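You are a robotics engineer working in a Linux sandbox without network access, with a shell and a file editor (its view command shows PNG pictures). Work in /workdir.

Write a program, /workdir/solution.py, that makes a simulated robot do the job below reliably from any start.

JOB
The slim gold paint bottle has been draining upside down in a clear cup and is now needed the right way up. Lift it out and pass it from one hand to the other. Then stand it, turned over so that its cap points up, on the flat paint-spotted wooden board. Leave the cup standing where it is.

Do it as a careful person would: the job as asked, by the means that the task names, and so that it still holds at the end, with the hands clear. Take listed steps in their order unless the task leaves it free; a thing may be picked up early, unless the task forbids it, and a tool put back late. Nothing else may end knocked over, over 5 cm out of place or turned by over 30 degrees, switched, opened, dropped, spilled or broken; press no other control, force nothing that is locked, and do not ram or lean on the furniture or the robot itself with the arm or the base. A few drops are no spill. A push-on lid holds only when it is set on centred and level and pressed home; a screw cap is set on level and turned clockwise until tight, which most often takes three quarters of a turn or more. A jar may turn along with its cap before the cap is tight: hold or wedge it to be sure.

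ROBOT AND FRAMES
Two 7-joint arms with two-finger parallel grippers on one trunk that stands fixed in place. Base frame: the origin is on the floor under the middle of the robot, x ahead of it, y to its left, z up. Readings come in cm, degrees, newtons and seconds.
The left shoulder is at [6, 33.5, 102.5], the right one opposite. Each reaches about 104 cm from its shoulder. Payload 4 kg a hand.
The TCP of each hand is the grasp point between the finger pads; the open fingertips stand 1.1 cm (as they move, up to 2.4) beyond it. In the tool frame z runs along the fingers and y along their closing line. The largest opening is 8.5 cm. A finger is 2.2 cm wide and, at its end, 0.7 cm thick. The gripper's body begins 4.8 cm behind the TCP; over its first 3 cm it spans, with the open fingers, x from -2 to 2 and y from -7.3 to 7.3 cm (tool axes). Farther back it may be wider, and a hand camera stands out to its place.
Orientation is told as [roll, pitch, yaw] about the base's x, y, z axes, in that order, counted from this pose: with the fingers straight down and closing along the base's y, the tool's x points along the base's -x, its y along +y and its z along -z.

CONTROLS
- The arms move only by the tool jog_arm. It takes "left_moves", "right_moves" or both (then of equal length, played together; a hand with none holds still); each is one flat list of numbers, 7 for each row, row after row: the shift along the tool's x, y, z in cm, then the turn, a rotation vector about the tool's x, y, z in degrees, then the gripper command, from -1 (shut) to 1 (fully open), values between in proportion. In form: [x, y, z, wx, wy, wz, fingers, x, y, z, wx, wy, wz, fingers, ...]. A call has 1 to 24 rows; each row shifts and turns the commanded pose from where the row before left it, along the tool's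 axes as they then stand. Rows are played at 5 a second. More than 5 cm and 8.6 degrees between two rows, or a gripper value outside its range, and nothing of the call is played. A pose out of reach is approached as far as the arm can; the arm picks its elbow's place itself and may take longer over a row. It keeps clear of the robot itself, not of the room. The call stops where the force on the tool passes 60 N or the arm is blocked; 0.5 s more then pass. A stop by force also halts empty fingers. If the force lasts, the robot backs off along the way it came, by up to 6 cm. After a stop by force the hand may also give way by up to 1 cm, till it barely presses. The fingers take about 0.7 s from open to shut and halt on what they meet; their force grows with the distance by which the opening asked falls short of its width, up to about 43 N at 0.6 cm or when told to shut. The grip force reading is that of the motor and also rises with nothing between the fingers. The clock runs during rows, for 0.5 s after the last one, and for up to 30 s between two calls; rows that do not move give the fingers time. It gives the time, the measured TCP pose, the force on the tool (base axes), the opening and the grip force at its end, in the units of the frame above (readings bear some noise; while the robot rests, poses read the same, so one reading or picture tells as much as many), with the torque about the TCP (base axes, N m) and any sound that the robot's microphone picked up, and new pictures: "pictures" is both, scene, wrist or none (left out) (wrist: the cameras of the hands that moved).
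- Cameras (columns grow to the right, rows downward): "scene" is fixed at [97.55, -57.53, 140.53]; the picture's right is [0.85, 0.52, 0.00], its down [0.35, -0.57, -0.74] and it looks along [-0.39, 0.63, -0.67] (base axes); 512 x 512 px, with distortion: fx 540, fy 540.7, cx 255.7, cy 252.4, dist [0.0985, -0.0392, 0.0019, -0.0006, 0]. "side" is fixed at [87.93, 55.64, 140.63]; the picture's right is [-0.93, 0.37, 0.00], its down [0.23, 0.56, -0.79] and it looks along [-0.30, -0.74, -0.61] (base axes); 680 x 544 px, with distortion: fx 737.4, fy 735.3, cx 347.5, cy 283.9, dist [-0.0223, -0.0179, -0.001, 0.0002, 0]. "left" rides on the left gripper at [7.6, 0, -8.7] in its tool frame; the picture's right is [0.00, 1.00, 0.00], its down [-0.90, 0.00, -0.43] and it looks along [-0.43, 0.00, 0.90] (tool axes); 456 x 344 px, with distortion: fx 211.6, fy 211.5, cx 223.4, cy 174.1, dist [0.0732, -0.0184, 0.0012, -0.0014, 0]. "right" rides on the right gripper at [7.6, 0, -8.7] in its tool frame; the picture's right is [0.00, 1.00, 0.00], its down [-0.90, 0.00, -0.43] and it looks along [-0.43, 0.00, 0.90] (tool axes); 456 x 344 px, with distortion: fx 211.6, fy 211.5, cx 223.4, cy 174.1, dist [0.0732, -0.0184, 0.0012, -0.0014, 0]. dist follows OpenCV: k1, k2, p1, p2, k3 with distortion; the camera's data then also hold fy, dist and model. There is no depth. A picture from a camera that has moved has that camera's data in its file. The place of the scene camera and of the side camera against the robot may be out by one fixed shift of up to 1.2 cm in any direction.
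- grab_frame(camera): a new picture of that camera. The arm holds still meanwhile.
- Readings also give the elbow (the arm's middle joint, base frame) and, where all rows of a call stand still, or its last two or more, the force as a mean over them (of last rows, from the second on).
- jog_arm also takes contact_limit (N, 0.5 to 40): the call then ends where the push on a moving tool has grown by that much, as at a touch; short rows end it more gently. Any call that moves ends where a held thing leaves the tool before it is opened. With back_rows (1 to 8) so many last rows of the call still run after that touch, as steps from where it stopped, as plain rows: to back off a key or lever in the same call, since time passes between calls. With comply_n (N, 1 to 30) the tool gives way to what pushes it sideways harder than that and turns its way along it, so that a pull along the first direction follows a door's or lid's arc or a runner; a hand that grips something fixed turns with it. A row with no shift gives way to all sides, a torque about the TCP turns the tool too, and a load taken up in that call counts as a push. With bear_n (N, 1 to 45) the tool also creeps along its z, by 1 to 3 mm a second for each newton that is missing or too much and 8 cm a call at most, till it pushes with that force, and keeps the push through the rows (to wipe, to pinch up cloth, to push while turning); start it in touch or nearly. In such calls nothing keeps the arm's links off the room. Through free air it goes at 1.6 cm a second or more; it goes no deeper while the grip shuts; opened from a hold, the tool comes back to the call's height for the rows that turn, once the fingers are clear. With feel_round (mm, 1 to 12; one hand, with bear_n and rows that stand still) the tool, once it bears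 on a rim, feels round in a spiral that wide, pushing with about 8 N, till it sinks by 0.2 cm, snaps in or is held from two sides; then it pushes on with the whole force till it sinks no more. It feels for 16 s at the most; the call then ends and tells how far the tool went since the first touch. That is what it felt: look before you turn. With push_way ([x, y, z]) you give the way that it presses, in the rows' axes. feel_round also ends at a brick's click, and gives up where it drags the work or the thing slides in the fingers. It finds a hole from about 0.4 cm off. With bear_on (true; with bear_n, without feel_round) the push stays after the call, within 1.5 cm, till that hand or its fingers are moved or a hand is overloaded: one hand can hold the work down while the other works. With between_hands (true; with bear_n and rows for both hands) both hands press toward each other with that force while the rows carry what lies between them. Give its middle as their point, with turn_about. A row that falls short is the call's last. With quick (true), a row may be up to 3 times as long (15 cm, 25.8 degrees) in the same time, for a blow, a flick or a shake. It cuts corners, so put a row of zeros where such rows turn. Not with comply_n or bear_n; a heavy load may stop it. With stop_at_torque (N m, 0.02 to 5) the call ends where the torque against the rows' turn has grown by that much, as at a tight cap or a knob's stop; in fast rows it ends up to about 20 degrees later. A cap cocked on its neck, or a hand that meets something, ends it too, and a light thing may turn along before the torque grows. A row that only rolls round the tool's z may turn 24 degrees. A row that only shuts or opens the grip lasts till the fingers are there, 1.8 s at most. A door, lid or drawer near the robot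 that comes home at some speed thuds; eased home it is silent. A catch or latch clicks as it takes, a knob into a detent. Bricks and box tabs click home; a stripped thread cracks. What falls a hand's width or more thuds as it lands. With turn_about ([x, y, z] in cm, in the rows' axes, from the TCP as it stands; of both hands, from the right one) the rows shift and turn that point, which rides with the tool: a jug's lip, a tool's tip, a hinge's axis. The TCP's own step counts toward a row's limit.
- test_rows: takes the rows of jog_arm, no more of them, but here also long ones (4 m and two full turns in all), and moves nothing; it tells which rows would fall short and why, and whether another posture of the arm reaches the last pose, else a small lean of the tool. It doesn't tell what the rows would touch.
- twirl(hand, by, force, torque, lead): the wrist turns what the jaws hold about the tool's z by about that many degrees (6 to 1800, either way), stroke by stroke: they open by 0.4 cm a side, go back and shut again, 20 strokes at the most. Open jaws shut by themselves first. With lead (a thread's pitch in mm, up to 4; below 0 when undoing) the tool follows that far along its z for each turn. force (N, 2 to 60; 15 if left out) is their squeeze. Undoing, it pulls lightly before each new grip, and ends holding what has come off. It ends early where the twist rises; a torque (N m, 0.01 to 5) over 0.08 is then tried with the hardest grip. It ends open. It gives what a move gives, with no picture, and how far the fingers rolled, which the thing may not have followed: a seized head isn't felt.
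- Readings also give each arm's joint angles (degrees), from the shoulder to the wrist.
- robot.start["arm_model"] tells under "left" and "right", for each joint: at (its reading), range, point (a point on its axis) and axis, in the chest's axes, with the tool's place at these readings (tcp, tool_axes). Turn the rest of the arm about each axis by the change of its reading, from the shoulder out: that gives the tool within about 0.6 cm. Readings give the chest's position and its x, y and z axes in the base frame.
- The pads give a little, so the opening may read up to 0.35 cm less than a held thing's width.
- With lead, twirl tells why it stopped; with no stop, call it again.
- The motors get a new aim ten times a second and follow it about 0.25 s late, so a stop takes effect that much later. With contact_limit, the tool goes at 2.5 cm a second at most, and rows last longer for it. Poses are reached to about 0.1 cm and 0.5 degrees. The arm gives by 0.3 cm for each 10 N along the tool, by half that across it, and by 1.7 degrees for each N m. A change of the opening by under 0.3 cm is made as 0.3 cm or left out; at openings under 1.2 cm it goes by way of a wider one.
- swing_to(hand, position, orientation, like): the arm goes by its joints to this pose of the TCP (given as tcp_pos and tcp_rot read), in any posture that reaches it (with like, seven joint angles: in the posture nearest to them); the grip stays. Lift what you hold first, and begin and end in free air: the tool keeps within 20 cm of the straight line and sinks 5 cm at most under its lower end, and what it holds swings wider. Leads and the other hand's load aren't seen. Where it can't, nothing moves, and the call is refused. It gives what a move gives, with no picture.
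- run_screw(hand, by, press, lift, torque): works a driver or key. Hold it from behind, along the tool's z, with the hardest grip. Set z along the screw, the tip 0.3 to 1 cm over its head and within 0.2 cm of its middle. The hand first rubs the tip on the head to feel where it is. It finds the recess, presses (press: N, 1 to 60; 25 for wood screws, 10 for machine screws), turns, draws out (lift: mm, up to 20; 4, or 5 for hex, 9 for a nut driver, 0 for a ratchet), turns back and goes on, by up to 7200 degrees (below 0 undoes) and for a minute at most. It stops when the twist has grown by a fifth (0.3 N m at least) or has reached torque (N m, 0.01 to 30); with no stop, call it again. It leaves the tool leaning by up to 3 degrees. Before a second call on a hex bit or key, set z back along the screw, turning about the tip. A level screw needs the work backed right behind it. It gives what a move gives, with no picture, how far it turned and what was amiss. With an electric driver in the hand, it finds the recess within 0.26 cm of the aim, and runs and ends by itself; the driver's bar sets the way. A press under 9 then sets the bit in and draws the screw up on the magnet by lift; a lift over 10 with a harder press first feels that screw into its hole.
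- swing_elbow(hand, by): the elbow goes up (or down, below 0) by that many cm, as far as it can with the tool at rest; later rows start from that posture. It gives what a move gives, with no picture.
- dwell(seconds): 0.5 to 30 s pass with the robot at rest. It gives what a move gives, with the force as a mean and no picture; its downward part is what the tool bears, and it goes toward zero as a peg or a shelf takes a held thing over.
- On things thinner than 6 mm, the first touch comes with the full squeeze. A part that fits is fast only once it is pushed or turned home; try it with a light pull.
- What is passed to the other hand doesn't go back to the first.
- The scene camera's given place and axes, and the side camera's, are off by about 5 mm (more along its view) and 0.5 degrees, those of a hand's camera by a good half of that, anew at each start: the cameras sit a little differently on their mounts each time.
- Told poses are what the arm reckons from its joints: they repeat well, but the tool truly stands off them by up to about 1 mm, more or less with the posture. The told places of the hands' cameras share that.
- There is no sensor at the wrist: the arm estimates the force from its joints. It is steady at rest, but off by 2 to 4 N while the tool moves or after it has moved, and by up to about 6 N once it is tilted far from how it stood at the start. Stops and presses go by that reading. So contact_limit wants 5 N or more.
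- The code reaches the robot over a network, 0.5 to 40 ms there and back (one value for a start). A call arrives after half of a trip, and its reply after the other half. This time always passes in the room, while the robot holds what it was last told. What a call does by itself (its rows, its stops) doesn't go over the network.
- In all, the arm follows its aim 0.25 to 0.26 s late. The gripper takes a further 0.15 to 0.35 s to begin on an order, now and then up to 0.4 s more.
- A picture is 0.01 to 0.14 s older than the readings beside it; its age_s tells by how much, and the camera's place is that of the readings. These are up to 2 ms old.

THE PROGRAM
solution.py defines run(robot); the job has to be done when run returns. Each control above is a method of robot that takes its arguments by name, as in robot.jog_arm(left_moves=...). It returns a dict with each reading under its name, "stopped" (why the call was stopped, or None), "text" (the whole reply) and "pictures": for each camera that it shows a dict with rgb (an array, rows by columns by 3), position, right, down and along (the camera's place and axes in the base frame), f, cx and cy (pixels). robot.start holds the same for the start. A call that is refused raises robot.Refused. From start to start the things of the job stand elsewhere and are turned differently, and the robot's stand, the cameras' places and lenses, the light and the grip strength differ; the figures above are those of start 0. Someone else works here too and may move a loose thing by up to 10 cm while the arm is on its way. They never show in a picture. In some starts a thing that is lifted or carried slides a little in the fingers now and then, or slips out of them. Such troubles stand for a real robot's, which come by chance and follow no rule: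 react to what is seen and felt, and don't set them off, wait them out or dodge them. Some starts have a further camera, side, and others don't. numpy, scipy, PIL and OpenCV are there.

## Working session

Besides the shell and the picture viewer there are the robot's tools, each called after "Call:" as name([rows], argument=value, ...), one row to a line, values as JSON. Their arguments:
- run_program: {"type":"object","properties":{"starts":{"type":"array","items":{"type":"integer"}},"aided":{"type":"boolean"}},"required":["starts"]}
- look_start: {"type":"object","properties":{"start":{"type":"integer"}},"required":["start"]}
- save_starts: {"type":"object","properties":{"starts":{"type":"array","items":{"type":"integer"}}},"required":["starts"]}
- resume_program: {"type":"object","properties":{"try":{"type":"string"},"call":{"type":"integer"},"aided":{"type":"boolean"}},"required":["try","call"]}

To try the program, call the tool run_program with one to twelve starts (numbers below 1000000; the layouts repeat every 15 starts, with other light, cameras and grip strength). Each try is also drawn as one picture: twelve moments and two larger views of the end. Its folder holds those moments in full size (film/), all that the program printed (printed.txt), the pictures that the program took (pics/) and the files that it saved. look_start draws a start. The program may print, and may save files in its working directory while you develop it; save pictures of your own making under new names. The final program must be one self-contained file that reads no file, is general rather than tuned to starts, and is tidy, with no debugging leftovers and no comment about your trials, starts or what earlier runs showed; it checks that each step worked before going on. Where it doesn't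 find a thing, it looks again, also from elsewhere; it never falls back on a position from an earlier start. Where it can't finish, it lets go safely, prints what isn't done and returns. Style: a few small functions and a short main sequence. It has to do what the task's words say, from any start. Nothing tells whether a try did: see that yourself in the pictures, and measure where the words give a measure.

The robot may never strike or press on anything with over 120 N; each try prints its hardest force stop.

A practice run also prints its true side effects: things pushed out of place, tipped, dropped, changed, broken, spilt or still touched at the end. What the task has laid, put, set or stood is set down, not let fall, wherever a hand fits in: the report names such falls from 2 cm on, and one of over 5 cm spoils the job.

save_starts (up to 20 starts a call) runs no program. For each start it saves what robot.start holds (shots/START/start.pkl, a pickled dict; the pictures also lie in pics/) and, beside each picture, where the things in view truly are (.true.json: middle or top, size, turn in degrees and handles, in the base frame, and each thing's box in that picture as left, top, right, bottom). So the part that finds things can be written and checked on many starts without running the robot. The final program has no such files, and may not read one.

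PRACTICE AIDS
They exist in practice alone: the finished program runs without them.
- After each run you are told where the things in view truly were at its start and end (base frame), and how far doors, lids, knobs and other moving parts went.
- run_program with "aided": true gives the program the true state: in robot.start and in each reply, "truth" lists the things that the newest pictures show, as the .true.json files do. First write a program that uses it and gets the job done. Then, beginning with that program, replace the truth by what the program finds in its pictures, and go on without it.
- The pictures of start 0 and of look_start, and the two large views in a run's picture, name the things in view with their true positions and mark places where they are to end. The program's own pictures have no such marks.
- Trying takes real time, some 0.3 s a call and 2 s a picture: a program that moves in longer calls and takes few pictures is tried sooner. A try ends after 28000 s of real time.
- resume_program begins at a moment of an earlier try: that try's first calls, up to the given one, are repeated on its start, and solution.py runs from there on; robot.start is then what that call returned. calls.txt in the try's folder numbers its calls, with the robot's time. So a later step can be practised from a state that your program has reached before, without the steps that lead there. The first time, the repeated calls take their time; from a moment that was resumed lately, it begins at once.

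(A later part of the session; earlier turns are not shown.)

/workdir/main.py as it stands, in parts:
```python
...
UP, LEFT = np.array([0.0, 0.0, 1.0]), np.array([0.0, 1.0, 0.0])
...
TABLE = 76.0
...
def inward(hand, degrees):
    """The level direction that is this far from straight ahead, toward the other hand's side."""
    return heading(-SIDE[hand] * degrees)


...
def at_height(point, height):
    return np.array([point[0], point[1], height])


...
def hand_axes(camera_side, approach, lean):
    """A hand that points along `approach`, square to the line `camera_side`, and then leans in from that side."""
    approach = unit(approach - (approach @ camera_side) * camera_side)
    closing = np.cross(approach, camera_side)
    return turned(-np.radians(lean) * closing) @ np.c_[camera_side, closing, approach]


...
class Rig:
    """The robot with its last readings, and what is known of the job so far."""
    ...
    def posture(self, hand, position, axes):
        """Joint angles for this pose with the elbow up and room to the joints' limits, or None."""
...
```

```bash
cd /workdir && wc -l main.py && cat main.py
```

```text
504 main.py
"""Lift the gold paint bottle out of its cup, pass it from one hand to the other and stand it cap up on the board.

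Lengths are in cm and angles in degrees. A bottle pose is six numbers: the point MIDDLE cm from its foot, then the
direction from foot to cap. A board pose is x, y and yaw. A hand's axes are the columns of a 3 x 3 matrix.
"""
import contextlib
import itertools

import cv2
import numpy as np
from scipy.ndimage import map_coordinates
from scipy.optimize import least_squares
from scipy.spatial.transform import Rotation

UP, LEFT = np.array([0.0, 0.0, 1.0]), np.array([0.0, 1.0, 0.0])
FINGERS_DOWN = np.diag([-1.0, 1.0, -1.0])
SIDE = {"left": 1, "right": -1}
OTHER = {"left": "right", "right": "left"}
OPEN, SHUT = 0.8, -1.0
HAND_BALLS = np.array([                   # the room that an open hand takes: x, y, z in its own axes, and radius
    (0, 4, 0, 1.2), (0, -4, 0, 1.2), (0, 5.5, -6, 2), (0, -5.5, -6, 2), (-4.3, 0, -10.3, 3),
    (7.6, 0, -8.7, 2.2), (7, 0, -19, 2.5), (0, 0, -12, 4.5), (0, 0, -22, 5), (0, 0, -31, 6)])

TABLE = 76.0
CUP_RADIUS, CUP_RIM = 4.5, TABLE + 10.5
BOARD_SIZE, BOARD_TOP = (14.0, 11.0), TABLE + 0.6
RADIUS, LENGTH, MIDDLE = 2.2, 18.1, 7.0
BAND = (10.6, 12.0)                       # the purple band's edges, from the foot
OUTLINE = np.array(                       # the gold body: distance from the foot, radius, slope of the normal
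    [(0.05, 2.15, slope) for slope in (-70, -50, -35, -20)]
    + [(s, RADIUS, 0) for s in (*np.linspace(0.8, 9.8, 11), 12.5, 13.1)]
    + [(13.75, 2.05, 25), (14.2, 1.7, 50)])
SEEN = 0.25                               # the outline match from which a thing counts as seen
ATTEMPTS = 6


class Trouble(Exception):
    """A step has not worked."""


def require(condition, problem):
    if not condition:
        raise Trouble(problem)


# Geometry

def unit(v):
    return v / np.linalg.norm(v, axis=-1, keepdims=True)


def heading(degrees):
    angle = np.radians(degrees)
    return np.stack([np.cos(angle), np.sin(angle), 0 * angle], axis=-1)


def inward(hand, degrees):
    """The level direction that is this far from straight ahead, toward the other hand's side."""
    return heading(-SIDE[hand] * degrees)


def turned(rotation_vector):
    return cv2.Rodrigues(np.asarray(rotation_vector, float))[0]


def at_height(point, height):
    return np.array([point[0], point[1], height])


def along(bottle, distance):
    """The point on the bottle's axis at this distance from its foot."""
    return bottle[:3] + (distance - MIDDLE) * bottle[3:]


def hand_axes(camera_side, approach, lean):
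    """A hand that points along `approach`, square to the line `camera_side`, and then leans in from that side."""
    approach = unit(approach - (approach @ camera_side) * camera_side)
    closing = np.cross(approach, camera_side)
    return turned(-np.radians(lean) * closing) @ np.c_[camera_side, closing, approach]


def grip_pose(bottle, distance, camera_end, approach, lean, shallow=0.0):
    """The hand's pose round the bottle, its camera toward the cap (1) or the foot (-1)."""
    axes = hand_axes(camera_end * bottle[3:], approach, lean)
    return along(bottle, distance) - shallow * axes[:, 2], axes


def lean_of(held):
    """How far the hand leans in from its camera's end of the bottle that it holds."""
    return np.degrees(np.arctan(-held[5] / held[3]))


def holding_pose(held, middle, axis, approach):
    """The hand's pose that brings the bottle in it to this place and direction."""
    axes = hand_axes(np.sign(held[3]) * axis, approach, lean_of(held))
    return middle - axes @ held[:3], axes


# Seeing: outlines are matched to the steps in how yellow a picture is

def make_view(picture):
    log = np.log(cv2.GaussianBlur(picture["rgb"].astype(np.float32), (0, 0), 0.8) + 12)
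    return dict(picture, yellow=(log[..., 0] + log[..., 1]) / 2 - log[..., 2])


def project(view, points):
    ray = points - view["position"]
    depth = np.maximum(ray @ view["along"], 1e-3)
    x, y = ray @ view["right"] / depth, ray @ view["down"] / depth
    k1, k2, p1, p2, k3 = view.get("dist", np.zeros(5))
    r = np.minimum(x * x + y * y, 2.5)
    gain = 1 + r * (k1 + r * (k2 + r * k3))
    column = view["f"] * (x * gain + 2 * p1 * x * y + p2 * (r + 2 * x * x)) + view["cx"]
    row = view.get("fy", view["f"]) * (y * gain + p1 * (r + 2 * y * y) + 2 * p2 * x * y) + view["cy"]
    return row, column


def bottle_edges(poses, eye):
    """For each pose, points where the gold ends as seen from `eye`, and the way out of the gold there."""
    axis = unit(poses[:, None, 3:])
    foot = poses[:, None, :3] - MIDDLE * axis
    height = np.sum((eye - foot) * axis, axis=-1, keepdims=True)
    offset = eye - foot - height * axis
    distance, front = np.linalg.norm(offset, axis=-1, keepdims=True), unit(offset)
    side = np.cross(axis, front)
    s, radius, slope = OUTLINE[:, :1], OUTLINE[:, 1:2], np.radians(OUTLINE[:, 2:])
    cos = np.clip((radius - np.tan(slope) * (height - s)) / distance, -1, 1)
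    around = np.linspace(-0.8, 0.8, 4)[:, None]
    points, outward = [], []
    for sign, band_edge in zip((1, -1), BAND):
        radial = cos * front + sign * np.sqrt(1 - cos ** 2) * side
        points += [foot + s * axis + radius * radial,
                   foot + band_edge * axis + RADIUS * (np.cos(around) * front + np.sin(around) * side)]
        outward += [np.cos(slope) * radial + np.sin(slope) * axis, 0.7 * sign * axis + 0 * around]
    return np.concatenate(points, axis=1), np.concatenate(outward, axis=1)


def board_edges(poses, eye):
    """For each pose, points on the board's rim and the way out there; they are the same for any eye."""
    run, end = np.linspace(-0.85, 0.85, 8), np.ones(8)
    u, v = np.r_[run, run, end, -end][:, None], np.r_[end, -end, run, run][:, None]
    long, short = heading(poses[:, 2:]), heading(poses[:, 2:] + 90)
    middle = np.c_[poses[:, :2], np.full(len(poses), BOARD_TOP)][:, None]
    rim = middle + (u * long * BOARD_SIZE[0] + v * short * BOARD_SIZE[1]) / 2
    return rim, np.trunc(u) * long + np.trunc(v) * short


def match(view, edges, poses, gap):
    """How much more yellow the picture is `gap` cm inside each pose's outline than outside, from -1 to 1."""
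    points, outward = edges(poses, view["position"])
    pixel = np.linalg.norm(points - view["position"], axis=-1, keepdims=True) / view["f"]
    step = np.maximum(gap, 1.2 * pixel) * outward
    inner, outer = (map_coordinates(view["yellow"], project(view, p), order=1, cval=np.nan)
                    for p in (points - step, points + step))
    return np.nan_to_num(np.tanh((inner - outer) / 0.7)).mean(axis=1)


def best_of(views, edges, poses, gap, count=1):
    scores = sum(match(view, edges, poses, gap) for view in views)
    return poses[np.argsort(-scores)[:count]]


def fit(views, edges, guesses, spread, gap):
    """Improve the guesses along the rows of `spread`; gives the best pose, or None if no view bears it out."""
    random, results = np.random.default_rng(0), []
    for mean in guesses:
        covariance = spread.T @ spread
        for width in np.geomspace(1.0, gap / 2, 18):
            best = best_of(views, edges, random.multivariate_normal(mean, covariance, 500), width, 50)
            covariance = 0.7 * (best - mean).T @ (best - mean) / len(best) + 0.3 * covariance
            mean = best.mean(axis=0)
        results.append(mean)
    pose = best_of(views, edges, np.array(results), gap)
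    return pose[0] if max(match(view, edges, pose, gap)[0] for view in views) > SEEN else None


def fit_bottle(views, guesses, spread):
    pose = fit(views, bottle_edges, guesses, spread, 0.4)
    return None if pose is None else np.r_[pose[:3], unit(pose[3:])]


def table_spots():
    return np.array(list(itertools.product(np.arange(52, 102, 1.5), np.arange(-55, 50, 1.5))))


def guess_bottle(views, height, axes):
    """The best place on the table for a bottle with its middle at this height and one of these axes."""
    spots = table_spots()
    groups = (np.c_[spots, np.tile([TABLE + height, *axis], (len(spots), 1))] for axis in axes)
    best = np.concatenate([best_of(views, bottle_edges, poses, 1.1) for poses in groups])
    return best_of(views, bottle_edges, best, 1.1)[0]


def guess_board(views):
    poses = np.array([(*spot, yaw) for spot in table_spots() for yaw in range(0, 180, 15)])
    return best_of(views, board_edges, poses, 1.3)[0]


# The robot

class Rig:
    """The robot with its last readings, and what is known of the job so far."""

    def __init__(self, robot):
        self.robot, self.now = robot, robot.start
        self.fingers = {"left": OPEN, "right": OPEN}
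        self.fixed_cameras = [name for name in ("scene", "side") if name in robot.start["pictures"]]
        self.models = {hand: {key: np.array(value) for key, value in model.items()}
                       for hand, model in robot.start["arm_model"].items()}
        self.cup = None                   # where the cup stands
        self.hand = None                  # the hand that has taken the bottle last
        self.held = None                  # the bottle's pose in that hand's axes
        self.passed = False

    def pose(self, hand):
        turn = Rotation.from_euler("xyz", self.now[hand + "_tcp_rot"], degrees=True).as_matrix()
        return np.array(self.now[hand + "_tcp_pos"]), turn @ FINGERS_DOWN

    def holds(self, hand, least=2 * RADIUS - 0.6):
        return self.fingers[hand] == SHUT and least < self.now[hand + "_gripper_width"] < 2 * RADIUS + 0.6

    def look(self, *cameras):
        return [make_view(self.robot.grab_frame(camera=name)["pictures"][name]) for name in cameras]

    def pose_at(self, hand, angles):
        """Where the hand would stand at these joint angles."""
        model = self.models[hand]
        position, turn = np.array(self.now["chest position"]), np.array(self.now["chest axes"]).T
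        for point, axis, change in zip(model["point"], model["axis"], np.radians(angles - model["at"])):
            joint = turned(axis * change)
            position, turn = position + turn @ (point - joint @ point), turn @ joint
        return position + turn @ model["tcp"], turn @ model["tool_axes"].T

    def posture(self, hand, position, axes):
        """Joint angles for this pose with the elbow up and room to the joints' limits, or None."""
        def misfit(angles):
            reached, turn = self.pose_at(hand, angles)
            return np.r_[reached - position, 20 * (turn - axes).ravel(), 0.004 * (angles[2] + 45)]

        limits = [-110, 0, -90, 15, -60, -108, -160], [90, 110, 45, 140, 135, 108, 160]
        best = min((least_squares(misfit, [0, 50, -45, 90, 30, bend, roll], bounds=limits, max_nfev=40)
                    for bend in (-45, 45) for roll in (-100, 60)), key=lambda result: result.cost)
        return best.x if np.linalg.norm(best.fun[:-1]) < 0.2 else None

    def can_stand(self, hand, position, axes):
        """Whether the hand reaches this pose and is clear of the table and the cup there."""
        centres, radii = position + HAND_BALLS[:, :3] @ axes.T, HAND_BALLS[:, 3]
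        by_cup = np.linalg.norm((centres - self.cup)[:, :2], axis=1) < radii + CUP_RADIUS
        clear = np.all(centres[:, 2] - radii > np.where(by_cup, CUP_RIM, TABLE + 0.5))
        return clear and self.posture(hand, position, axes) is not None

    def swing(self, hand, position, axes):
        """A long move through free air, by the joints, in short legs that the shoulder lifts a little."""
        start, goal = np.array(self.now[hand + "_joint angles"]), self.posture(hand, position, axes)
        require(goal is not None, f"the {hand} hand cannot reach {position.round()}")
        legs = np.linspace(start, goal, int(np.abs(goal - start).max() / 80) + 2)[1:]
        legs[:-1, 1] -= 4
        poses = [self.pose_at(hand, angles) for angles in legs[:-1]] + [(position, axes)]
        for angles, (point, turn) in zip(legs, poses):
            orientation = Rotation.from_matrix(turn @ FINGERS_DOWN).as_euler("xyz", degrees=True)
            self.now = self.robot.swing_to(hand=hand, position=point.tolist(), orientation=orientation.tolist(),
                                           like=angles.tolist())
            require(not self.now["stopped"], self.now["stopped"])

    def jog(self, hand, position, axes=None, step=2.0, **options):
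        """A straight move; gives the reason if it was stopped on the way."""
        start, start_axes = self.pose(hand)
        turn = np.zeros(3) if axes is None else Rotation.from_matrix(start_axes.T @ axes).as_rotvec()
        count = int(max(np.linalg.norm(position - start) / step, np.degrees(np.linalg.norm(turn)) / 6)) + 1
        rows = np.array([[*(position - start) @ start_axes @ turned(turn * k / count) / count,
                          *np.degrees(turn) / count, self.fingers[hand]] for k in range(count)])
        for first in range(0, count, 24):
            self.now = self.robot.jog_arm(**{hand + "_moves": rows[first:first + 24].ravel().tolist()}, **options)
            if self.now["stopped"]:
                break
        return self.now["stopped"]

    def move(self, hand, position, axes=None, **options):
        """A straight move that has to arrive."""
        stopped = self.jog(hand, position, axes, **options)
        require(np.linalg.norm(self.pose(hand)[0] - position) < 1, stopped or f"the {hand} hand fell short")

    def lower(self, hand, height):
        """Go straight down, to this height at most; tells whether something was touched."""
        return bool(self.jog(hand, at_height(self.pose(hand)[0], height), step=0.4, contact_limit=6))

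    def grip(self, hand, order):
        self.fingers[hand] = order
        self.now = self.robot.jog_arm(**{hand + "_moves": [0, 0, 0, 0, 0, 0, order] * 3})

    def back_off(self, hand, distance):
        position, axes = self.pose(hand)
        self.jog(hand, position - distance * axes[:, 2], step=3.0)

    def watch(self, hand, spot):
        """Bring the hand's camera to look at this spot of the table, more from the side the nearer the spot is."""
        way = inward(hand, np.degrees(np.arccos(np.clip((spot[0] - 55) / 26, 0.2, 0.64))))
        self.swing(hand, at_height(spot - 26 * way, TABLE + 23), hand_axes(UP, way, 15))

    def passing_place(self):
        """A spot over the table beside the cup, toward the robot's middle."""
        return self.cup - [3, np.copysign(19, self.cup[1]), 0]


# Finding things

def see_bottle(rig):
    """The bottle on the table, be it upside down in its cup, standing or lying, or None."""
    views = rig.look("left", "right", *rig.fixed_cameras)
    guesses = [guess_bottle(views, LENGTH - MIDDLE, [-UP]), guess_bottle(views, MIDDLE, [UP]),
               guess_bottle(views, RADIUS, heading(np.arange(0, 360, 15)))]
    bottle = fit_bottle(views[:2], guesses * 2, np.diag([1, 1, 1, 0.1, 0.1, 0.1]))
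    if bottle is not None and bottle[5] < -0.9:
        rig.cup = at_height(along(bottle, LENGTH), TABLE)
    return bottle


def see_board(rig, hand):
    """The middle of the board's top, or None."""
    views = rig.look(hand, *rig.fixed_cameras)
    board = fit(views[:1], board_edges, [guess_board(views)], np.diag([1, 1, 8]), 1.2)
    return None if board is None else at_height(board, BOARD_TOP)


def find_bottle(rig):
    """Look with both hands where the bottle should be, and then from other places along the table."""
    if rig.cup is None:
        rig.cup = at_height(guess_bottle(rig.look(*rig.fixed_cameras, *SIDE), LENGTH - MIDDLE, [-UP]), TABLE)
    likely = rig.cup if rig.hand is None else rig.passing_place()
    for spot in (likely, np.array([78.0, 20, 0]), np.array([70.0, 0, 0]), np.array([78.0, -20, 0])):
        for hand in sorted(SIDE, key=lambda name: SIDE[name] * (rig.pose(name)[0][1] - spot[1])):
            rig.watch(hand, spot)
        bottle = see_bottle(rig)
        if bottle is not None:
            return bottle
    raise Trouble("the bottle is nowhere to be seen")


def find_board(rig, hand):
    """Look for the board with the free hand: first from far out on its own side, then from nearer."""
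    for outward in (19, 0):
        rig.watch(hand, rig.passing_place() + outward * SIDE[hand] * LEFT)
        board = see_board(rig, hand)
        if board is not None:
            return board
    raise Trouble("the board is nowhere to be seen")


def note_hold(rig, hand, bottle):
    require(rig.holds(hand), f"the bottle is not in the {hand} hand")
    position, axes = rig.pose(hand)
    rig.hand, rig.held = hand, np.r_[(bottle[:3] - position) @ axes, bottle[3:] @ axes]


def see_held(rig):
    """Measure with the free hand's camera where the held bottle is; it can slide and swivel between the pads."""
    require(rig.holds(rig.hand), f"the bottle has left the {rig.hand} hand")
    position, axes = rig.pose(rig.hand)
    guesses = []
    for swivel, slide in itertools.product((0, -20, 20), (0, -2.5, 2.5)):
        middle, axis = rig.held.reshape(2, 3) * [1, 0, 1] @ (axes @ turned([0, np.radians(swivel), 0])).T
        guesses.append(np.r_[position + middle + slide * axis, axis])
    spread = np.array([[*axes[:, 0], 0, 0, 0], [*axes[:, 2], 0, 0, 0],
                       [0, 0, 0, *0.15 * np.cross(axes[:, 1], guesses[0][3:])]])
    bottle = fit_bottle(rig.look(OTHER[rig.hand]), guesses, spread)
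    require(bottle is not None, f"the bottle is not to be seen in the {rig.hand} hand")
    note_hold(rig, rig.hand, bottle)
    return bottle


# The steps of the job

def grip_choices(rig, bottle):
    """Hands and grips for the bottle as it rests, best first. The first hand leaves room above it for the second."""
    hands = [rig.hand] if rig.passed else sorted(SIDE, key=lambda hand: -SIDE[hand] * bottle[1])
    if abs(bottle[5]) > 0.7:
        distance = 3.0 if bottle[5] < 0 else 9.0 if rig.passed else 6.3
        return [(hand, (distance, np.sign(bottle[5]), inward(hand, angle), 14))
                for hand in hands for angle in (40, 15, 65)]
    distance, camera_end = (10.5, 1) if rig.passed else (3.5, -1)
    ways = [turned(np.radians(roll) * bottle[3:]) @ -UP for roll in (0, 9, -9, 18, -18)]
    return [(hand, (distance, camera_end, way, lean, 1.0))
            for lean in (15, 30, 3, 42, -20, -35) for hand in hands for way in ways]


def entry_pose(position, axes):
    """Where a hand starts its straight way in to this grip."""
    start = position - 12 * axes[:, 2]
    return at_height(start, max(start[2], TABLE + 16)), axes


def pick_up(rig, bottle):
    for hand, grip in grip_choices(rig, bottle):
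        pose = grip_pose(bottle, *grip)
        if rig.can_stand(hand, *pose) and rig.can_stand(hand, *entry_pose(*pose)):
            break
    else:
        raise Trouble("no hand can get at the bottle")
    rig.swing(hand, *entry_pose(*pose))
    for standoff in (5, 0):
        before, bottle = bottle, see_bottle(rig)
        require(bottle is not None and np.linalg.norm(bottle[:3] - before[:3]) < 3, "the bottle has moved")
        position, axes = grip_pose(bottle, *grip)
        rig.move(hand, position - standoff * axes[:, 2], axes, contact_limit=12)
    rig.grip(hand, SHUT)
    note_hold(rig, hand, bottle)
    rig.jog(hand, position + 13 * UP)
    require(rig.holds(hand), "the bottle has slipped while being lifted")


def pass_over(rig):
    """Turn the bottle cap up beside the cup, where the other hand takes it above the first."""
    giver, taker, place = rig.hand, OTHER[rig.hand], rig.passing_place()
    rig.watch(taker, place)
    rig.swing(giver, place + 25 * UP, hand_axes(np.sign(rig.held[3]) * UP, inward(giver, 50), 5))
    rig.move(giver, place + 16 * UP)
    for standoff in (10, 0):
        bottle = see_held(rig)
        giver_at = MIDDLE - rig.held[:3] @ rig.held[3:]
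        require(giver_at < 7 and lean_of(rig.held) > -12, "the grip leaves no room for the other hand")
        position, axes = grip_pose(bottle, np.clip(giver_at + 6, 9, 12.3), 1, inward(taker, 50), 18)
        rig.move(taker, position - standoff * axes[:, 2], axes, contact_limit=12)
    rig.grip(taker, SHUT)
    note_hold(rig, taker, bottle)
    rig.grip(giver, OPEN)
    rig.passed = rig.holds(taker)
    rig.back_off(giver, 18)
    require(rig.holds(taker), "the bottle has slipped while being passed")


def standing_pose(rig, board, gap):
    """The holding hand's pose with the bottle upright, its foot this far over the board's middle."""
    for angle in (35, 60, 10):
        position, axes = holding_pose(rig.held, board + MIDDLE * UP, UP, inward(rig.hand, angle))
        if rig.can_stand(rig.hand, position, axes):
            return position + gap * UP, axes
    raise Trouble("the bottle cannot be stood on the board with this grip")


def stand_on_board(rig):
    hand, watcher = rig.hand, OTHER[rig.hand]
    board = find_board(rig, watcher)
    rig.swing(hand, *standing_pose(rig, board, 12))
    rig.watch(watcher, board)
    for _ in range(5):
        bottle, board = see_held(rig), see_board(rig, watcher)
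        require(board is not None, "the board is no longer to be seen")
        if np.linalg.norm(along(bottle, 0) - board - 2 * UP) < 0.8 and bottle[5] > np.cos(np.radians(2.5)):
            break
        rig.move(hand, *standing_pose(rig, board, 2))
    else:
        raise Trouble("the bottle does not come upright over the board")
    require(rig.lower(hand, rig.pose(hand)[0][2] - 4), "the bottle has not touched the board")
    require(along(see_held(rig), 0)[2] < BOARD_TOP + 0.9, "the bottle was stopped above the board")
    rig.grip(hand, OPEN)
    rig.back_off(hand, 14)


def check_result(rig):
    bottle, board = see_bottle(rig), see_board(rig, OTHER[rig.hand])
    require(bottle is not None and bottle[5] > 0.98, "the bottle is not standing upright")
    require(board is not None and np.linalg.norm(along(bottle, 0) - board) < 3, "the bottle is not on the board")


def lay_down(rig):
    """Lay the held bottle on the table where its hand can take it again from any side."""
    hand, spot = rig.hand, rig.cup + [-5, 19 * SIDE[rig.hand], RADIUS]
    for angle in (60, -60, 120, -120):
        position, axes = holding_pose(rig.held, spot, heading(angle), -UP)
        if rig.can_stand(hand, position + UP, axes) and rig.can_stand(hand, position + 14 * UP, axes):
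            rig.jog(hand, at_height(rig.pose(hand)[0], TABLE + 24))
            rig.swing(hand, position + 14 * UP, axes)
            return


def let_go(rig):
    """Empty both hands, setting down what they hold, and draw them back."""
    for hand in sorted(SIDE, key=rig.holds):
        if rig.holds(hand):
            with contextlib.suppress(Trouble, rig.robot.Refused):
                lay_down(rig)
        if rig.holds(hand, least=1.0):
            rig.lower(hand, TABLE + 2)
        rig.grip(hand, OPEN)
        if rig.pose(hand)[0][2] < TABLE + 22.5:
            rig.back_off(hand, 12)
            rig.jog(hand, at_height(rig.pose(hand)[0], TABLE + 23), step=3.0)


def run(robot):
    rig = Rig(robot)
    for _ in range(ATTEMPTS):
        try:
            pick_up(rig, find_bottle(rig))
            if not rig.passed:
                pass_over(rig)
            stand_on_board(rig)
            check_result(rig)
            print("Done: the bottle has changed hands and stands cap up on the board.")
            return
        except (Trouble, robot.Refused) as trouble:
            print("Trouble:", trouble)
            let_go(rig)
    print("Not done: the bottle is not standing on the board" + ("." if rig.passed else ", nor has it changed hands."))
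```

```bash
cd /workdir && cat dev/hooks.py && cat dev/t4.py && cat dev/mont.py && ls runs | tail -20
```

```text
# ---- development logging ----
_OUT = open('out.txt', 'w')
def _P(*a): print(*a, file=_OUT, flush=True)
np.set_printoptions(precision=2, suppress=True, linewidth=200)
_fit = fit
def fit(views, edges, guesses, spread, gap):
    global SEEN
    keep, SEEN = SEEN, -9; r = _fit(views, edges, guesses, spread, gap); SEEN = keep
    sc = np.array([match(v, edges, r[None], gap)[0] for v in views]); _P('   fit', edges.__name__, r, sc)
    return r if sc.max() > SEEN else None
class _Spy:
    def __init__(s, r): s._r = r; s.start = r.start; s.Refused = r.Refused; s.n = 0
    def __getattr__(s, name):
        f = getattr(s._r, name)
        def g(**kw):
            s.n += 1
            try: n = f(**kw)
            except Exception as e: _P(s.n, name, 'REFUSED', e); raise
            if name == 'grab_frame':
                t = [(x['name'][-5:], x['centre'], x['tilt']) for x in n.get('truth', []) if x['name'].startswith(('gold', 'drying', 'clear drip'))]
                if t and kw['camera'] in ('left','right'): _P('   truth', kw['camera'], t)
                return n
            h = kw.get('hand') or ('left' if 'left_moves' in kw else 'right')
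            if h + '_tcp_pos' in n:
                _P(s.n, name[:5], h[0], 't', n['time'], n[h + '_tcp_pos'], 'F', n[h + '_force'], 'w', n[h + '_gripper_width'], n[h + '_gripper_force'],
                   [round(v) for v in n[h + '_joint angles']], 'el', round(n[h + '_elbow'][2]), ('STOP ' + n['stopped'][:130]) if n['stopped'] else '',
                   [l for l in n['text'].split('\n') if 'sound' in l or 'hear' in l] or '')
            return n
        return g
_run = run
def run(robot): _run(_Spy(robot))
import sys,pickle,time; sys.path.insert(0,'/workdir')
from main import *
class R: start=pickle.load(open('shots/0/start.pkl','rb'))
rig=Rig(R)
for x in (55,60,64,70,78,86,95):
    row=''
    for y in (-45,-33,-20,-10,0,10,20,30):
        spot=np.array([x,y,0.]); way=inward('left',np.degrees(np.arccos(np.clip((spot[0]-55)/26,0.2,0.64))))
        q=rig.posture('left',at_height(spot-26*way,TABLE+23),hand_axes(UP,way,15))
        row+=' %-18s'%('-' if q is None else '%d,%d,%d,%d'%tuple(q[[0,2,4,5]]))
    print(x,row)
import sys,cv2,numpy as np,glob
# usage: mont.py cols file...
cols=int(sys.argv[1]); ims=[]
for f in sys.argv[2:]:
    im=cv2.imread(f); s=min(456/im.shape[1],344/im.shape[0]); im=cv2.resize(im,None,fx=s,fy=s,interpolation=cv2.INTER_AREA)
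    c=np.zeros((344,456,3),np.uint8); c[:im.shape[0],:im.shape[1]]=im
    p=f.split('/'); cv2.putText(c,p[1][4:]+' '+p[-1][:-4],(4,16),0,0.5,(0,0,255),2); ims.append(c)
while len(ims)%cols: ims.append(np.zeros_like(ims[0]))
cv2.imwrite('/workdir/v.png',np.vstack([np.hstack(ims[i:i+cols]) for i in range(0,len(ims),cols)]))
003_start9
004_start13
004_start14
005_start14
006_start14
007_start14
008_start13
008_start14
009_start100
009_start101
009_start102
009_start103
009_start104
009_start105
009_start106
009_start107
009_start108
009_start109
009_start110
009_start111
```

```bash
cd /workdir && python dev/t4.py; cat runs/009_start100/out.txt | head -80
```

```text
55  3,-45,55,-29       -13,-45,73,-35     -32,-44,98,-43     -47,-45,117,-50    -58,-45,133,-60    -66,-44,-35,72     -70,-45,-28,85     -70,-45,-23,101   
60  1,-45,71,-26       -13,-44,85,-33     -32,-47,107,-40    -43,-45,121,-50    -53,-45,134,-61    -60,-44,-35,73     -64,-44,-28,87     -64,-45,-24,104   
64  5,-45,37,-28       -10,-45,56,-33     -29,-44,83,-38     -43,-45,104,-43    -55,-45,122,-52    -63,-45,-43,62     -68,-43,-35,75     -69,-44,-28,90    
70  17,-44,-5,-41      1,-45,10,-44       -18,-44,34,-43     -36,-44,58,-41     -53,-44,86,-41     -65,-44,110,-47    -73,-44,-51,55     -77,-45,-39,67    
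78  18,-45,-10,-36     3,-44,5,-39        -15,-44,27,-39     -31,-44,49,-38     -46,-45,76,-37     -58,-44,101,-41    -66,-44,-58,49     -71,-44,-44,59    
86  15,-44,-6,-24      1,-45,13,-27       -15,-45,38,-29     -28,-45,61,-30     -40,-45,86,-33     -50,-45,109,-39    -58,-45,126,-48    -62,-45,-41,60    
95  16,-44,1,-9        1,-44,33,-14       -13,-45,62,-19     -24,-45,85,-24     -34,-44,105,-30    -42,-44,121,-39    -48,-44,133,-50    -51,-45,-36,64    
1 swing l t 4.1 [58.79, 29.94, 136.88] F [0.2, -1.0, 0.1] w 8.51 0.1 [70, -12, 39, 92, 64, 49, 74] el 144  
2 swing l t 7.6 [73.69, 24.83, 111.78] F [1.7, -1.8, -0.3] w 8.51 0.0 [9, 19, 1, 100, 88, 3, 16] el 142  
3 swing l t 11.3 [62.25, 32.92, 99.01] F [-0.4, -1.2, -2.1] w 8.51 0.1 [-58, 50, -41, 108, 106, -46, -36] el 130  
4 swing r t 16.2 [67.11, -32.99, 97.66] F [0.0, -0.8, -1.1] w 8.51 0.1 [-35, 32, -45, 103, 50, 19, 63] el 139  
5 swing r t 21.2 [59.29, -26.96, 99.02] F [1.3, -1.8, 1.3] w 8.51 0.0 [-56, 47, -44, 118, 93, -41, -23] el 131  
   fit bottle_edges [79.11 13.84 87.32  0.07  0.17 -1.1 ] [0.44 0.22]
10 swing l t 28.4 [71.23, 19.1, 93.79] F [-0.9, 0.4, -1.8] w 8.51 0.2 [-35, 58, -44, 111, 43, -37, 25] el 125  
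   fit bottle_edges [79.21 13.85 87.1   0.07  0.13 -1.03] [0.48 0.2 ]
15 jog_a l t 36.0 [78.94, 13.43, 91.05] F [-1.4, 1.1, -2.3] w 8.51 0.0 [-24, 66, -43, 96, 41, -32, 23] el 120  
16 jog_a l t 38.0 [78.92, 13.43, 91.01] F [-1.7, 0.6, -0.9] w 4.39 37.9 [-24, 66, -43, 96, 41, -32, 23] el 120  
17 jog_a l t 40.0 [78.96, 13.33, 104.05] F [-0.4, 1.0, -2.5] w 4.39 38.0 [-28, 54, -52, 94, 41, -19, 15] el 128  
18 swing l t 45.2 [78.33, 2.48, 103.43] F [0.1, 2.1, -0.9] w 4.36 37.0 [-20, 64, -55, 91, 41, -29, -70] el 121  
19 swing l t 50.2 [75.99, -7.04, 102.02] F [1.0, 2.5, -3.4] w 4.32 34.8 [-12, 74, -58, 88, 43, -38, -156] el 115  
20 jog_a l t 52.0 [76.02, -7.04, 91.96] F [-0.5, 1.6, -2.4] w 4.32 35.2 [-12, 88, -59, 84, 52, -41, -153] el 105  
   fit bottle_edges [76.41 -7.49 96.46  0.11 -0.13  0.99] [0.45]
22 jog_a r t 54.6 [70.85, -15.36, 101.17] F [0.4, -0.7, 1.0] w 8.51 0.1 [-35, 51, -45, 99, 91, -30, -45] el 130  
   fit bottle_edges [76.53 -7.61 96.43  0.11 -0.12  0.99] [0.45]
24 jog_a r t 59.4 [76.77, -7.85, 98.46] F [1.3, -1.1, 1.1] w 8.51 0.0 [-23, 58, -44, 88, 86, -24, -42] el 125  
25 jog_a r t 61.9 [76.73, -7.81, 98.5] F [-1.0, -0.2, 0.6] w 4.39 38.3 [-23, 58, -44, 88, 86, -24, -42] el 125  
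26 jog_a l t 63.6 [76.0, -7.01, 91.97] F [-0.5, 2.1, -3.2] w 7.27 0.1 [-12, 88, -59, 84, 52, -41, -153] el 105  
27 jog_a l t 65.6 [63.2, 8.29, 90.3] F [0.9, 1.5, -1.3] w 7.27 0.0 [-34, 86, -51, 114, 60, -52, -146] el 106  
28 swing l t 69.8 [58.09, 17.91, 99.46] F [-0.3, 0.9, -3.8] w 7.27 0.1 [-50, 62, -49, 124, 73, -49, -79] el 122  
29 swing l t 73.8 [50.0, 25.03, 101.03] F [0.7, 0.0, -1.5] w 7.27 0.1 [-63, 38, -44, 134, 86, -47, -14] el 136  
   fit board_edges [ 71.21 -12.16 168.92] [0.43]
33 jog_a r t 76.2 [71.13, -12.17, 97.76] F [0.9, 0.3, 0.7] w 4.36 37.6 [-10, 42, -22, 112, 33, -41, -2] el 134  
34 swing l t 79.5 [54.55, 7.74, 99.0] F [-1.1, 1.5, -1.7] w 7.27 0.0 [-28, 43, -45, 134, 37, -47, 16] el 134  
   fit bottle_edges [ 71.14 -12.16  94.91  -0.01  -0.     1.  ] [0.53]
   fit board_edges [ 71.37 -12.34 169.43] [0.45]
39 jog_a r t 81.9 [71.44, -12.3, 88.9] F [0.7, -0.5, -0.2] w 4.36 37.2 [-8, 54, -19, 112, 31, -51, 5] el 128  
   fit bottle_edges [ 71.38 -12.33  86.01   0.01  -0.     1.  ] [0.41]
   fit board_edges [ 71.33 -12.35 169.15] [0.44]
44 jog_a r t 83.7 [71.36, -12.38, 89.05] F [1.0, -0.3, -0.1] w 4.36 38.0 [-8, 53, -18, 112, 31, -51, 6] el 128  
45 jog_a r t 86.2 [71.41, -12.21, 86.34] F [0.2, -0.7, 1.7] w 4.36 38.2 [-7, 57, -18, 112, 30, -54, 7] el 125 STOP stopped in row 10 (right hand): the force on the tool changed by as much as was asked; the commanded pose now lies on the row's li 
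46 jog_a r t 88.0 [71.36, -12.31, 86.34] F [0.3, -0.2, 1.4] w 7.24 0.0 [-7, 57, -18, 112, 30, -54, 7] el 126  
47 jog_a r t 89.5 [60.47, -19.98, 90.74] F [1.5, 0.1, 1.1] w 7.24 0.1 [-20, 48, -16, 133, 40, -63, 9] el 131  
   fit bottle_edges [ 71.43 -12.39  83.81   0.04   0.01   1.11] [0.39 0.42]
```

```bash
cd /workdir && sed -i 's/limits = \[-110, 0, -90, 15, -60, -108, -160\]/limits = [-110, 0, -90, 15, -20, -108, -160]/' main.py && cat > dev/t4.py <<'E'
import sys,pickle,time; sys.path.insert(0,'/workdir')
from main import *
class R: start=pickle.load(open('shots/0/start.pkl','rb'))
rig=Rig(R)
print(rig.models['left']['range'].tolist())
for x in (55,60,64,70,75,80,86,95):
    row=''
    for y in (-45,-33,-20,-10,0,10,15,20,30):
        spot=np.array([x,y,0.]); a0=np.degrees(np.arccos(np.clip((spot[0]-55)/26,0.2,0.64)))
        for d in (0,12,24,36,-12):
            way=inward('left',a0-d)
            q=rig.posture('left',at_height(spot-26*way,TABLE+23),hand_axes(UP,way,15))
            if q is not None: break
        row+=' %-22s'%('-' if q is None else '%d:%d,%d,%d,%d'%(d,*q[[0,3,4,5]]))
    print(x,row)
E
python dev/t4.py
```

```text
[[-175.0, 175.0], [-126.0, 126.0], [-175.0, 175.0], [2.0, 145.0], [-175.0, 175.0], [-117.0, 117.0], [-175.0, 175.0]]
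55  0:3,105,55,-29         0:-13,115,73,-35       0:-33,118,98,-42       0:-47,115,117,-50      0:-58,107,133,-60      0:-58,95,134,-79       0:-74,87,-19,73        0:-74,79,-19,82        0:-71,57,-19,100      
60  0:1,96,71,-26          0:-13,105,85,-33       0:-32,108,108,-39      0:-44,105,122,-50      0:-53,98,134,-61       0:-54,86,134,-79       0:-68,78,-19,75        0:-68,70,-19,83        0:-65,46,-19,103      
64  0:5,101,37,-28         0:-10,112,56,-33       0:-29,116,83,-38       0:-43,114,104,-43      0:-55,107,122,-52      0:-63,97,134,-63       0:-62,90,134,-73       0:-61,82,134,-81       0:-72,61,-19,87       
70  0:17,103,-5,-41        0:1,118,10,-44         0:-18,128,34,-43       0:-36,129,58,-41       0:-53,125,86,-41       0:-65,116,111,-47      0:-70,110,120,-51      0:-73,103,128,-56      0:-74,87,134,-70      
75  0:19,97,-12,-40        0:4,113,2,-43          0:-14,124,24,-43       0:-31,126,46,-41       0:-48,124,73,-39       0:-61,116,100,-42      0:-67,111,112,-44      0:-70,104,120,-49      0:-75,89,134,-60      
80  0:17,89,-9,-33         0:2,105,7,-36          0:-15,115,29,-36       0:-30,117,52,-35       0:-44,115,78,-36       0:-56,108,103,-40      0:-61,103,113,-44      0:-64,97,122,-48       0:-69,81,134,-60      
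86  0:15,79,-6,-24         0:1,94,13,-27          0:-15,103,38,-29       0:-28,106,61,-30       0:-40,103,86,-33       0:-50,97,109,-39       0:-55,92,118,-43       0:-58,86,126,-48       0:-61,70,134,-61      
95  0:16,58,1,-9           0:1,75,33,-14          0:-13,84,62,-19        0:-24,86,85,-24        0:-34,84,105,-30       0:-42,78,121,-39       0:-46,73,128,-44       0:-48,66,134,-50       0:-49,49,134,-66      
```

```bash
cd /workdir && cat main.py dev/hooks.py > solution.py && python -c "import ast;ast.parse(open('solution.py').read())"
```

```text
(no output)
```

Call:
run_program(starts=[108,113,4521,77777])

```text
start 108: the program ran to its end; ended at 113 s after 65 calls; force stops 0; side effects: none; picture: runs/010_start108/film.png
truly, at the start (base frame, cm): gold paint bottle middle [74.2, 3.8, 86.4], turned -54.0 degrees; drying board middle [65.3, -18.9, 76.3], turned 167.0 degrees; clear drip cup middle [75.0, 5.0, 81.0], turned -90.0 degrees; gold paint bottle cap middle [74.9, 4.8, 78.1], turned -54.0 degrees
truly, at the end (base frame, cm): gold paint bottle middle [65.4, -18.8, 84.3], turned -50.0 degrees; drying board middle [65.3, -18.9, 76.3], turned 167.0 degrees; gold paint bottle cap middle [65.4, -18.8, 92.7], turned -50.0 degrees; clear drip cup middle [74.9, 4.9, 81.0], turned -90.0 degrees; single doorway tile middle [88.0, -27.5, 78.9], turned -90.0 degrees; grey floor tile middle [88.0, -36.0, 76.4], turned -85.0 degrees; rough plaster cast middle [91.0, 5.0, 76.6], turned -90.0 degrees; primed floor tile middle [96.5, -28.0, 76.4], turned -89.0 degrees
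Done: the bottle has changed hands and stands cap up on the board.

start 113: the program ran to its end; ended at 111 s after 65 calls; force stops 0; side effects: none; picture: runs/010_start113/film.png
truly, at the start (base frame, cm): gold paint bottle middle [74.2, 8.9, 86.4], turned -54.0 degrees; drying board middle [64.0, -6.1, 76.3], turned 139.0 degrees; clear drip cup middle [75.0, 10.0, 81.0], turned -90.0 degrees; gold paint bottle cap middle [74.9, 9.8, 78.1], turned -54.0 degrees
truly, at the end (base frame, cm): gold paint bottle middle [64.0, -6.0, 84.3], turned -50.0 degrees; drying board middle [64.0, -6.1, 76.3], turned 139.0 degrees; gold paint bottle cap middle [64.0, -6.0, 92.7], turned -50.0 degrees; clear drip cup middle [75.0, 10.0, 81.0], turned -90.0 degrees; single doorway tile middle [88.0, -22.5, 78.9], turned -90.0 degrees; grey floor tile middle [88.0, -31.0, 76.4], turned -85.0 degrees; rough plaster cast middle [91.0, 10.0, 76.6], turned -90.0 degrees
Done: the bottle has changed hands and stands cap up on the board.

start 4521: the program ran to its end; ended at 113 s after 66 calls; force stops 0; side effects: none; picture: runs/010_start4521/film.png
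truly, at the start (base frame, cm): gold paint bottle middle [84.2, 8.8, 86.4], turned -54.0 degrees; drying board middle [75.1, -7.5, 76.3], turned 111.0 degrees
truly, at the end (base frame, cm): gold paint bottle middle [75.1, -7.4, 84.3], turned -48.0 degrees; drying board middle [75.1, -7.5, 76.3], turned 111.0 degrees; gold paint bottle cap middle [75.1, -7.4, 92.7], turned -48.0 degrees; clear drip cup middle [85.0, 10.0, 81.0], turned -90.0 degrees; single doorway tile middle [98.0, -22.5, 78.9], turned -90.0 degrees; grey floor tile middle [98.0, -31.0, 76.4], turned -85.0 degrees; primed floor tile middle [106.5, -23.0, 76.4], turned -89.0 degrees
Done: the bottle has changed hands and stands cap up on the board.

start 77777: the program ran to its end; ended at 112 s after 65 calls; force stops 0; side effects: none; picture: runs/010_start77777/film.png
truly, at the start (base frame, cm): gold paint bottle middle [79.2, 8.8, 86.4], turned -54.0 degrees; drying board middle [75.9, -19.0, 76.3], turned 82.0 degrees
truly, at the end (base frame, cm): gold paint bottle middle [76.0, -19.0, 84.3], turned -50.0 degrees; drying board middle [75.9, -19.0, 76.3], turned 82.0 degrees; gold paint bottle cap middle [76.0, -19.0, 92.7], turned -50.0 degrees; clear drip cup middle [80.0, 10.0, 81.0], turned -90.0 degrees; grey floor tile middle [93.0, -31.0, 76.4], turned -85.0 degrees; single doorway tile middle [93.0, -22.5, 78.9], turned -90.0 degrees; primed floor tile middle [101.5, -23.0, 76.4], turned -89.0 degrees; bare floor tile middle [101.5, -31.0, 76.3], turned -93.0 degrees; red basecoat brush middle [101.5, -13.2, 76.4], turned 5.0 degrees; rough plaster cast middle [96.0, 10.0, 76.6], turned -90.0 degrees; yellow stippling brush middle [100.2, -7.4,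 76.4], turned -6.0 degrees
Done: the bottle has changed hands and stands cap up on the board.
```

```bash
cd /workdir && cat runs/010_start113/out.txt
```

```text
5 swing l t 4.0 [62.51, 29.57, 101.73] F [-1.3, -0.4, 0.9] w 8.5 0.0 [-24, 23, -42, 98, 38, 38, 90] el 141  
6 swing l t 7.5 [68.19, 33.45, 98.41] F [-2.4, -0.2, 3.0] w 8.5 0.0 [-43, 34, -45, 109, 64, -1, 36] el 138  
7 swing l t 11.1 [57.78, 28.0, 99.04] F [-3.5, -0.8, 2.9] w 8.5 0.2 [-60, 47, -46, 120, 95, -41, -23] el 131  
8 swing r t 15.2 [60.55, -15.32, 95.63] F [0.5, 0.5, -0.5] w 8.5 0.1 [-17, 29, -42, 107, 33, 18, 73] el 139  
9 swing r t 19.3 [57.85, -11.98, 99.01] F [0.8, 1.3, -1.9] w 8.5 0.2 [-35, 45, -45, 128, 51, -42, 7] el 133  
   fit bottle_edges [73.9   8.73 87.41  0.08  0.13 -1.03] [0.43 0.4 ]
14 swing l t 27.9 [64.46, 15.33, 94.45] F [-4.3, -0.9, 4.3] w 8.5 0.1 [-32, 53, -44, 124, 31, -46, 32] el 128  
   fit bottle_edges [73.94  8.71 87.34  0.08  0.11 -1.  ] [0.5 0.4]
19 jog_a l t 35.4 [69.84, 11.2, 92.65] F [-3.5, -1.0, 3.0] w 7.63 0.0 [-24, 59, -42, 114, 28, -44, 33] el 125  
   fit bottle_edges [73.95  8.73 87.26  0.1   0.14 -1.21] [0.48 0.4 ]
24 jog_a l t 41.8 [73.58, 8.32, 91.17] F [-4.4, 0.7, 4.2] w 7.63 0.0 [-18, 62, -42, 106, 25, -41, 34] el 123  
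25 jog_a l t 43.6 [73.58, 8.29, 91.2] F [-4.3, 1.3, 4.4] w 4.41 39.9 [-18, 62, -42, 106, 25, -41, 34] el 123  
26 jog_a l t 45.5 [73.65, 8.35, 104.24] F [-3.5, -0.5, 2.1] w 4.41 39.9 [-22, 47, -48, 104, 22, -26, 26] el 132  
27 swing r t 48.6 [55.18, -29.03, 98.94] F [1.2, 0.6, -1.0] w 8.5 0.0 [-63, 46, -44, 123, 96, -45, -21] el 132  
28 swing l t 52.6 [74.06, 2.39, 107.47] F [-4.8, -0.3, 4.2] w 4.41 39.6 [-17, 50, -49, 101, 26, -34, -35] el 130  
29 swing l t 56.4 [73.5, -3.42, 106.59] F [-5.1, -0.6, 3.0] w 4.41 39.0 [-11, 57, -48, 98, 32, -42, -97] el 126  
30 swing l t 60.1 [71.76, -9.05, 101.0] F [-4.5, -0.5, 5.1] w 4.41 39.8 [-7, 70, -50, 95, 37, -49, -156] el 118  
31 jog_a l t 61.6 [71.9, -8.93, 92.05] F [-4.7, -0.9, 3.4] w 4.41 39.3 [-6, 80, -47, 92, 43, -54, -155] el 110  
   fit bottle_edges [72.33 -9.44 96.04  0.11 -0.13  0.99] [0.46]
33 jog_a r t 69.5 [66.66, -17.3, 100.79] F [0.2, 1.4, -1.2] w 7.73 0.0 [-40, 49, -47, 107, 88, -32, -38] el 131  
   fit bottle_edges [72.35 -9.47 96.01  0.11 -0.13  0.99] [0.43]
35 jog_a r t 75.0 [72.56, -9.72, 97.94] F [0.3, 0.7, -1.4] w 7.73 0.0 [-27, 56, -45, 97, 78, -26, -31] el 127  
36 jog_a r t 76.7 [72.6, -9.73, 97.97] F [0.8, -0.9, -2.0] w 4.41 38.6 [-27, 56, -45, 97, 77, -26, -31] el 127  
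37 jog_a l t 78.4 [71.86, -8.89, 91.97] F [-5.8, -0.5, 4.4] w 7.66 0.0 [-6, 80, -47, 92, 43, -54, -155] el 110  
38 jog_a l t 80.4 [60.29, 4.85, 90.52] F [-4.5, -0.6, 4.7] w 7.66 0.1 [-23, 79, -41, 119, 53, -68, -147] el 111  
39 swing l t 84.3 [59.37, 16.72, 101.1] F [-4.6, -1.2, 5.0] w 7.66 0.1 [-44, 59, -43, 120, 76, -56, -85] el 124  
40 swing l t 88.1 [55.14, 30.02, 98.99] F [-3.4, -0.4, 3.3] w 7.66 0.1 [-64, 45, -43, 122, 99, -45, -24] el 132  
   fit board_edges [ 63.99  -6.24 140.61] [0.33]
44 swing r t 93.5 [64.05, -6.31, 97.58] F [1.3, 1.0, -1.8] w 4.38 38.4 [-15, 46, -44, 123, 5, -46, 29] el 132  
45 swing l t 95.1 [55.03, 18.09, 98.99] F [-3.8, 0.9, 2.8] w 7.66 0.2 [-48, 49, -44, 113, 111, -47, -35] el 130  
   fit bottle_edges [63.8  -6.49 95.78  0.   -0.    1.  ] [0.57]
   fit board_edges [ 63.68  -6.06 139.06] [0.36]
50 jog_a r t 98.7 [63.92, -5.9, 87.37] F [2.1, 0.5, -0.9] w 4.38 38.5 [-10, 61, -38, 123, 11, -60, 34] el 123  
   fit bottle_edges [63.64 -6.1  85.45 -0.   -0.    0.94] [0.41]
   fit board_edges [ 63.62  -5.91 137.68] [0.36]
55 jog_a r t 102.6 [63.94, -5.9, 85.56] F [0.0, 0.5, -0.4] w 4.38 39.0 [-10, 64, -37, 122, 12, -62, 34] el 121 STOP stopped in row 8 (right hand): the force on the tool changed by as much as was asked; the commanded pose now lies on the row's lin 
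   fit bottle_edges [63.67 -6.09 83.66 -0.    0.    0.94] [0.36]
57 jog_a r t 105.2 [63.94, -5.9, 85.56] F [0.0, 0.6, -0.6] w 7.63 0.0 [-10, 64, -37, 122, 12, -62, 34] el 121  
58 jog_a r t 107.3 [53.42, -13.1, 89.77] F [0.7, -0.3, -1.4] w 7.63 0.1 [-27, 66, -50, 145, 11, -72, 51] el 120  
   fit bottle_edges [63.81 -5.95 83.92 -0.03 -0.03  1.27] [0.41 0.52]
   fit board_edges [ 63.55  -5.94 138.07] [0.33]
```

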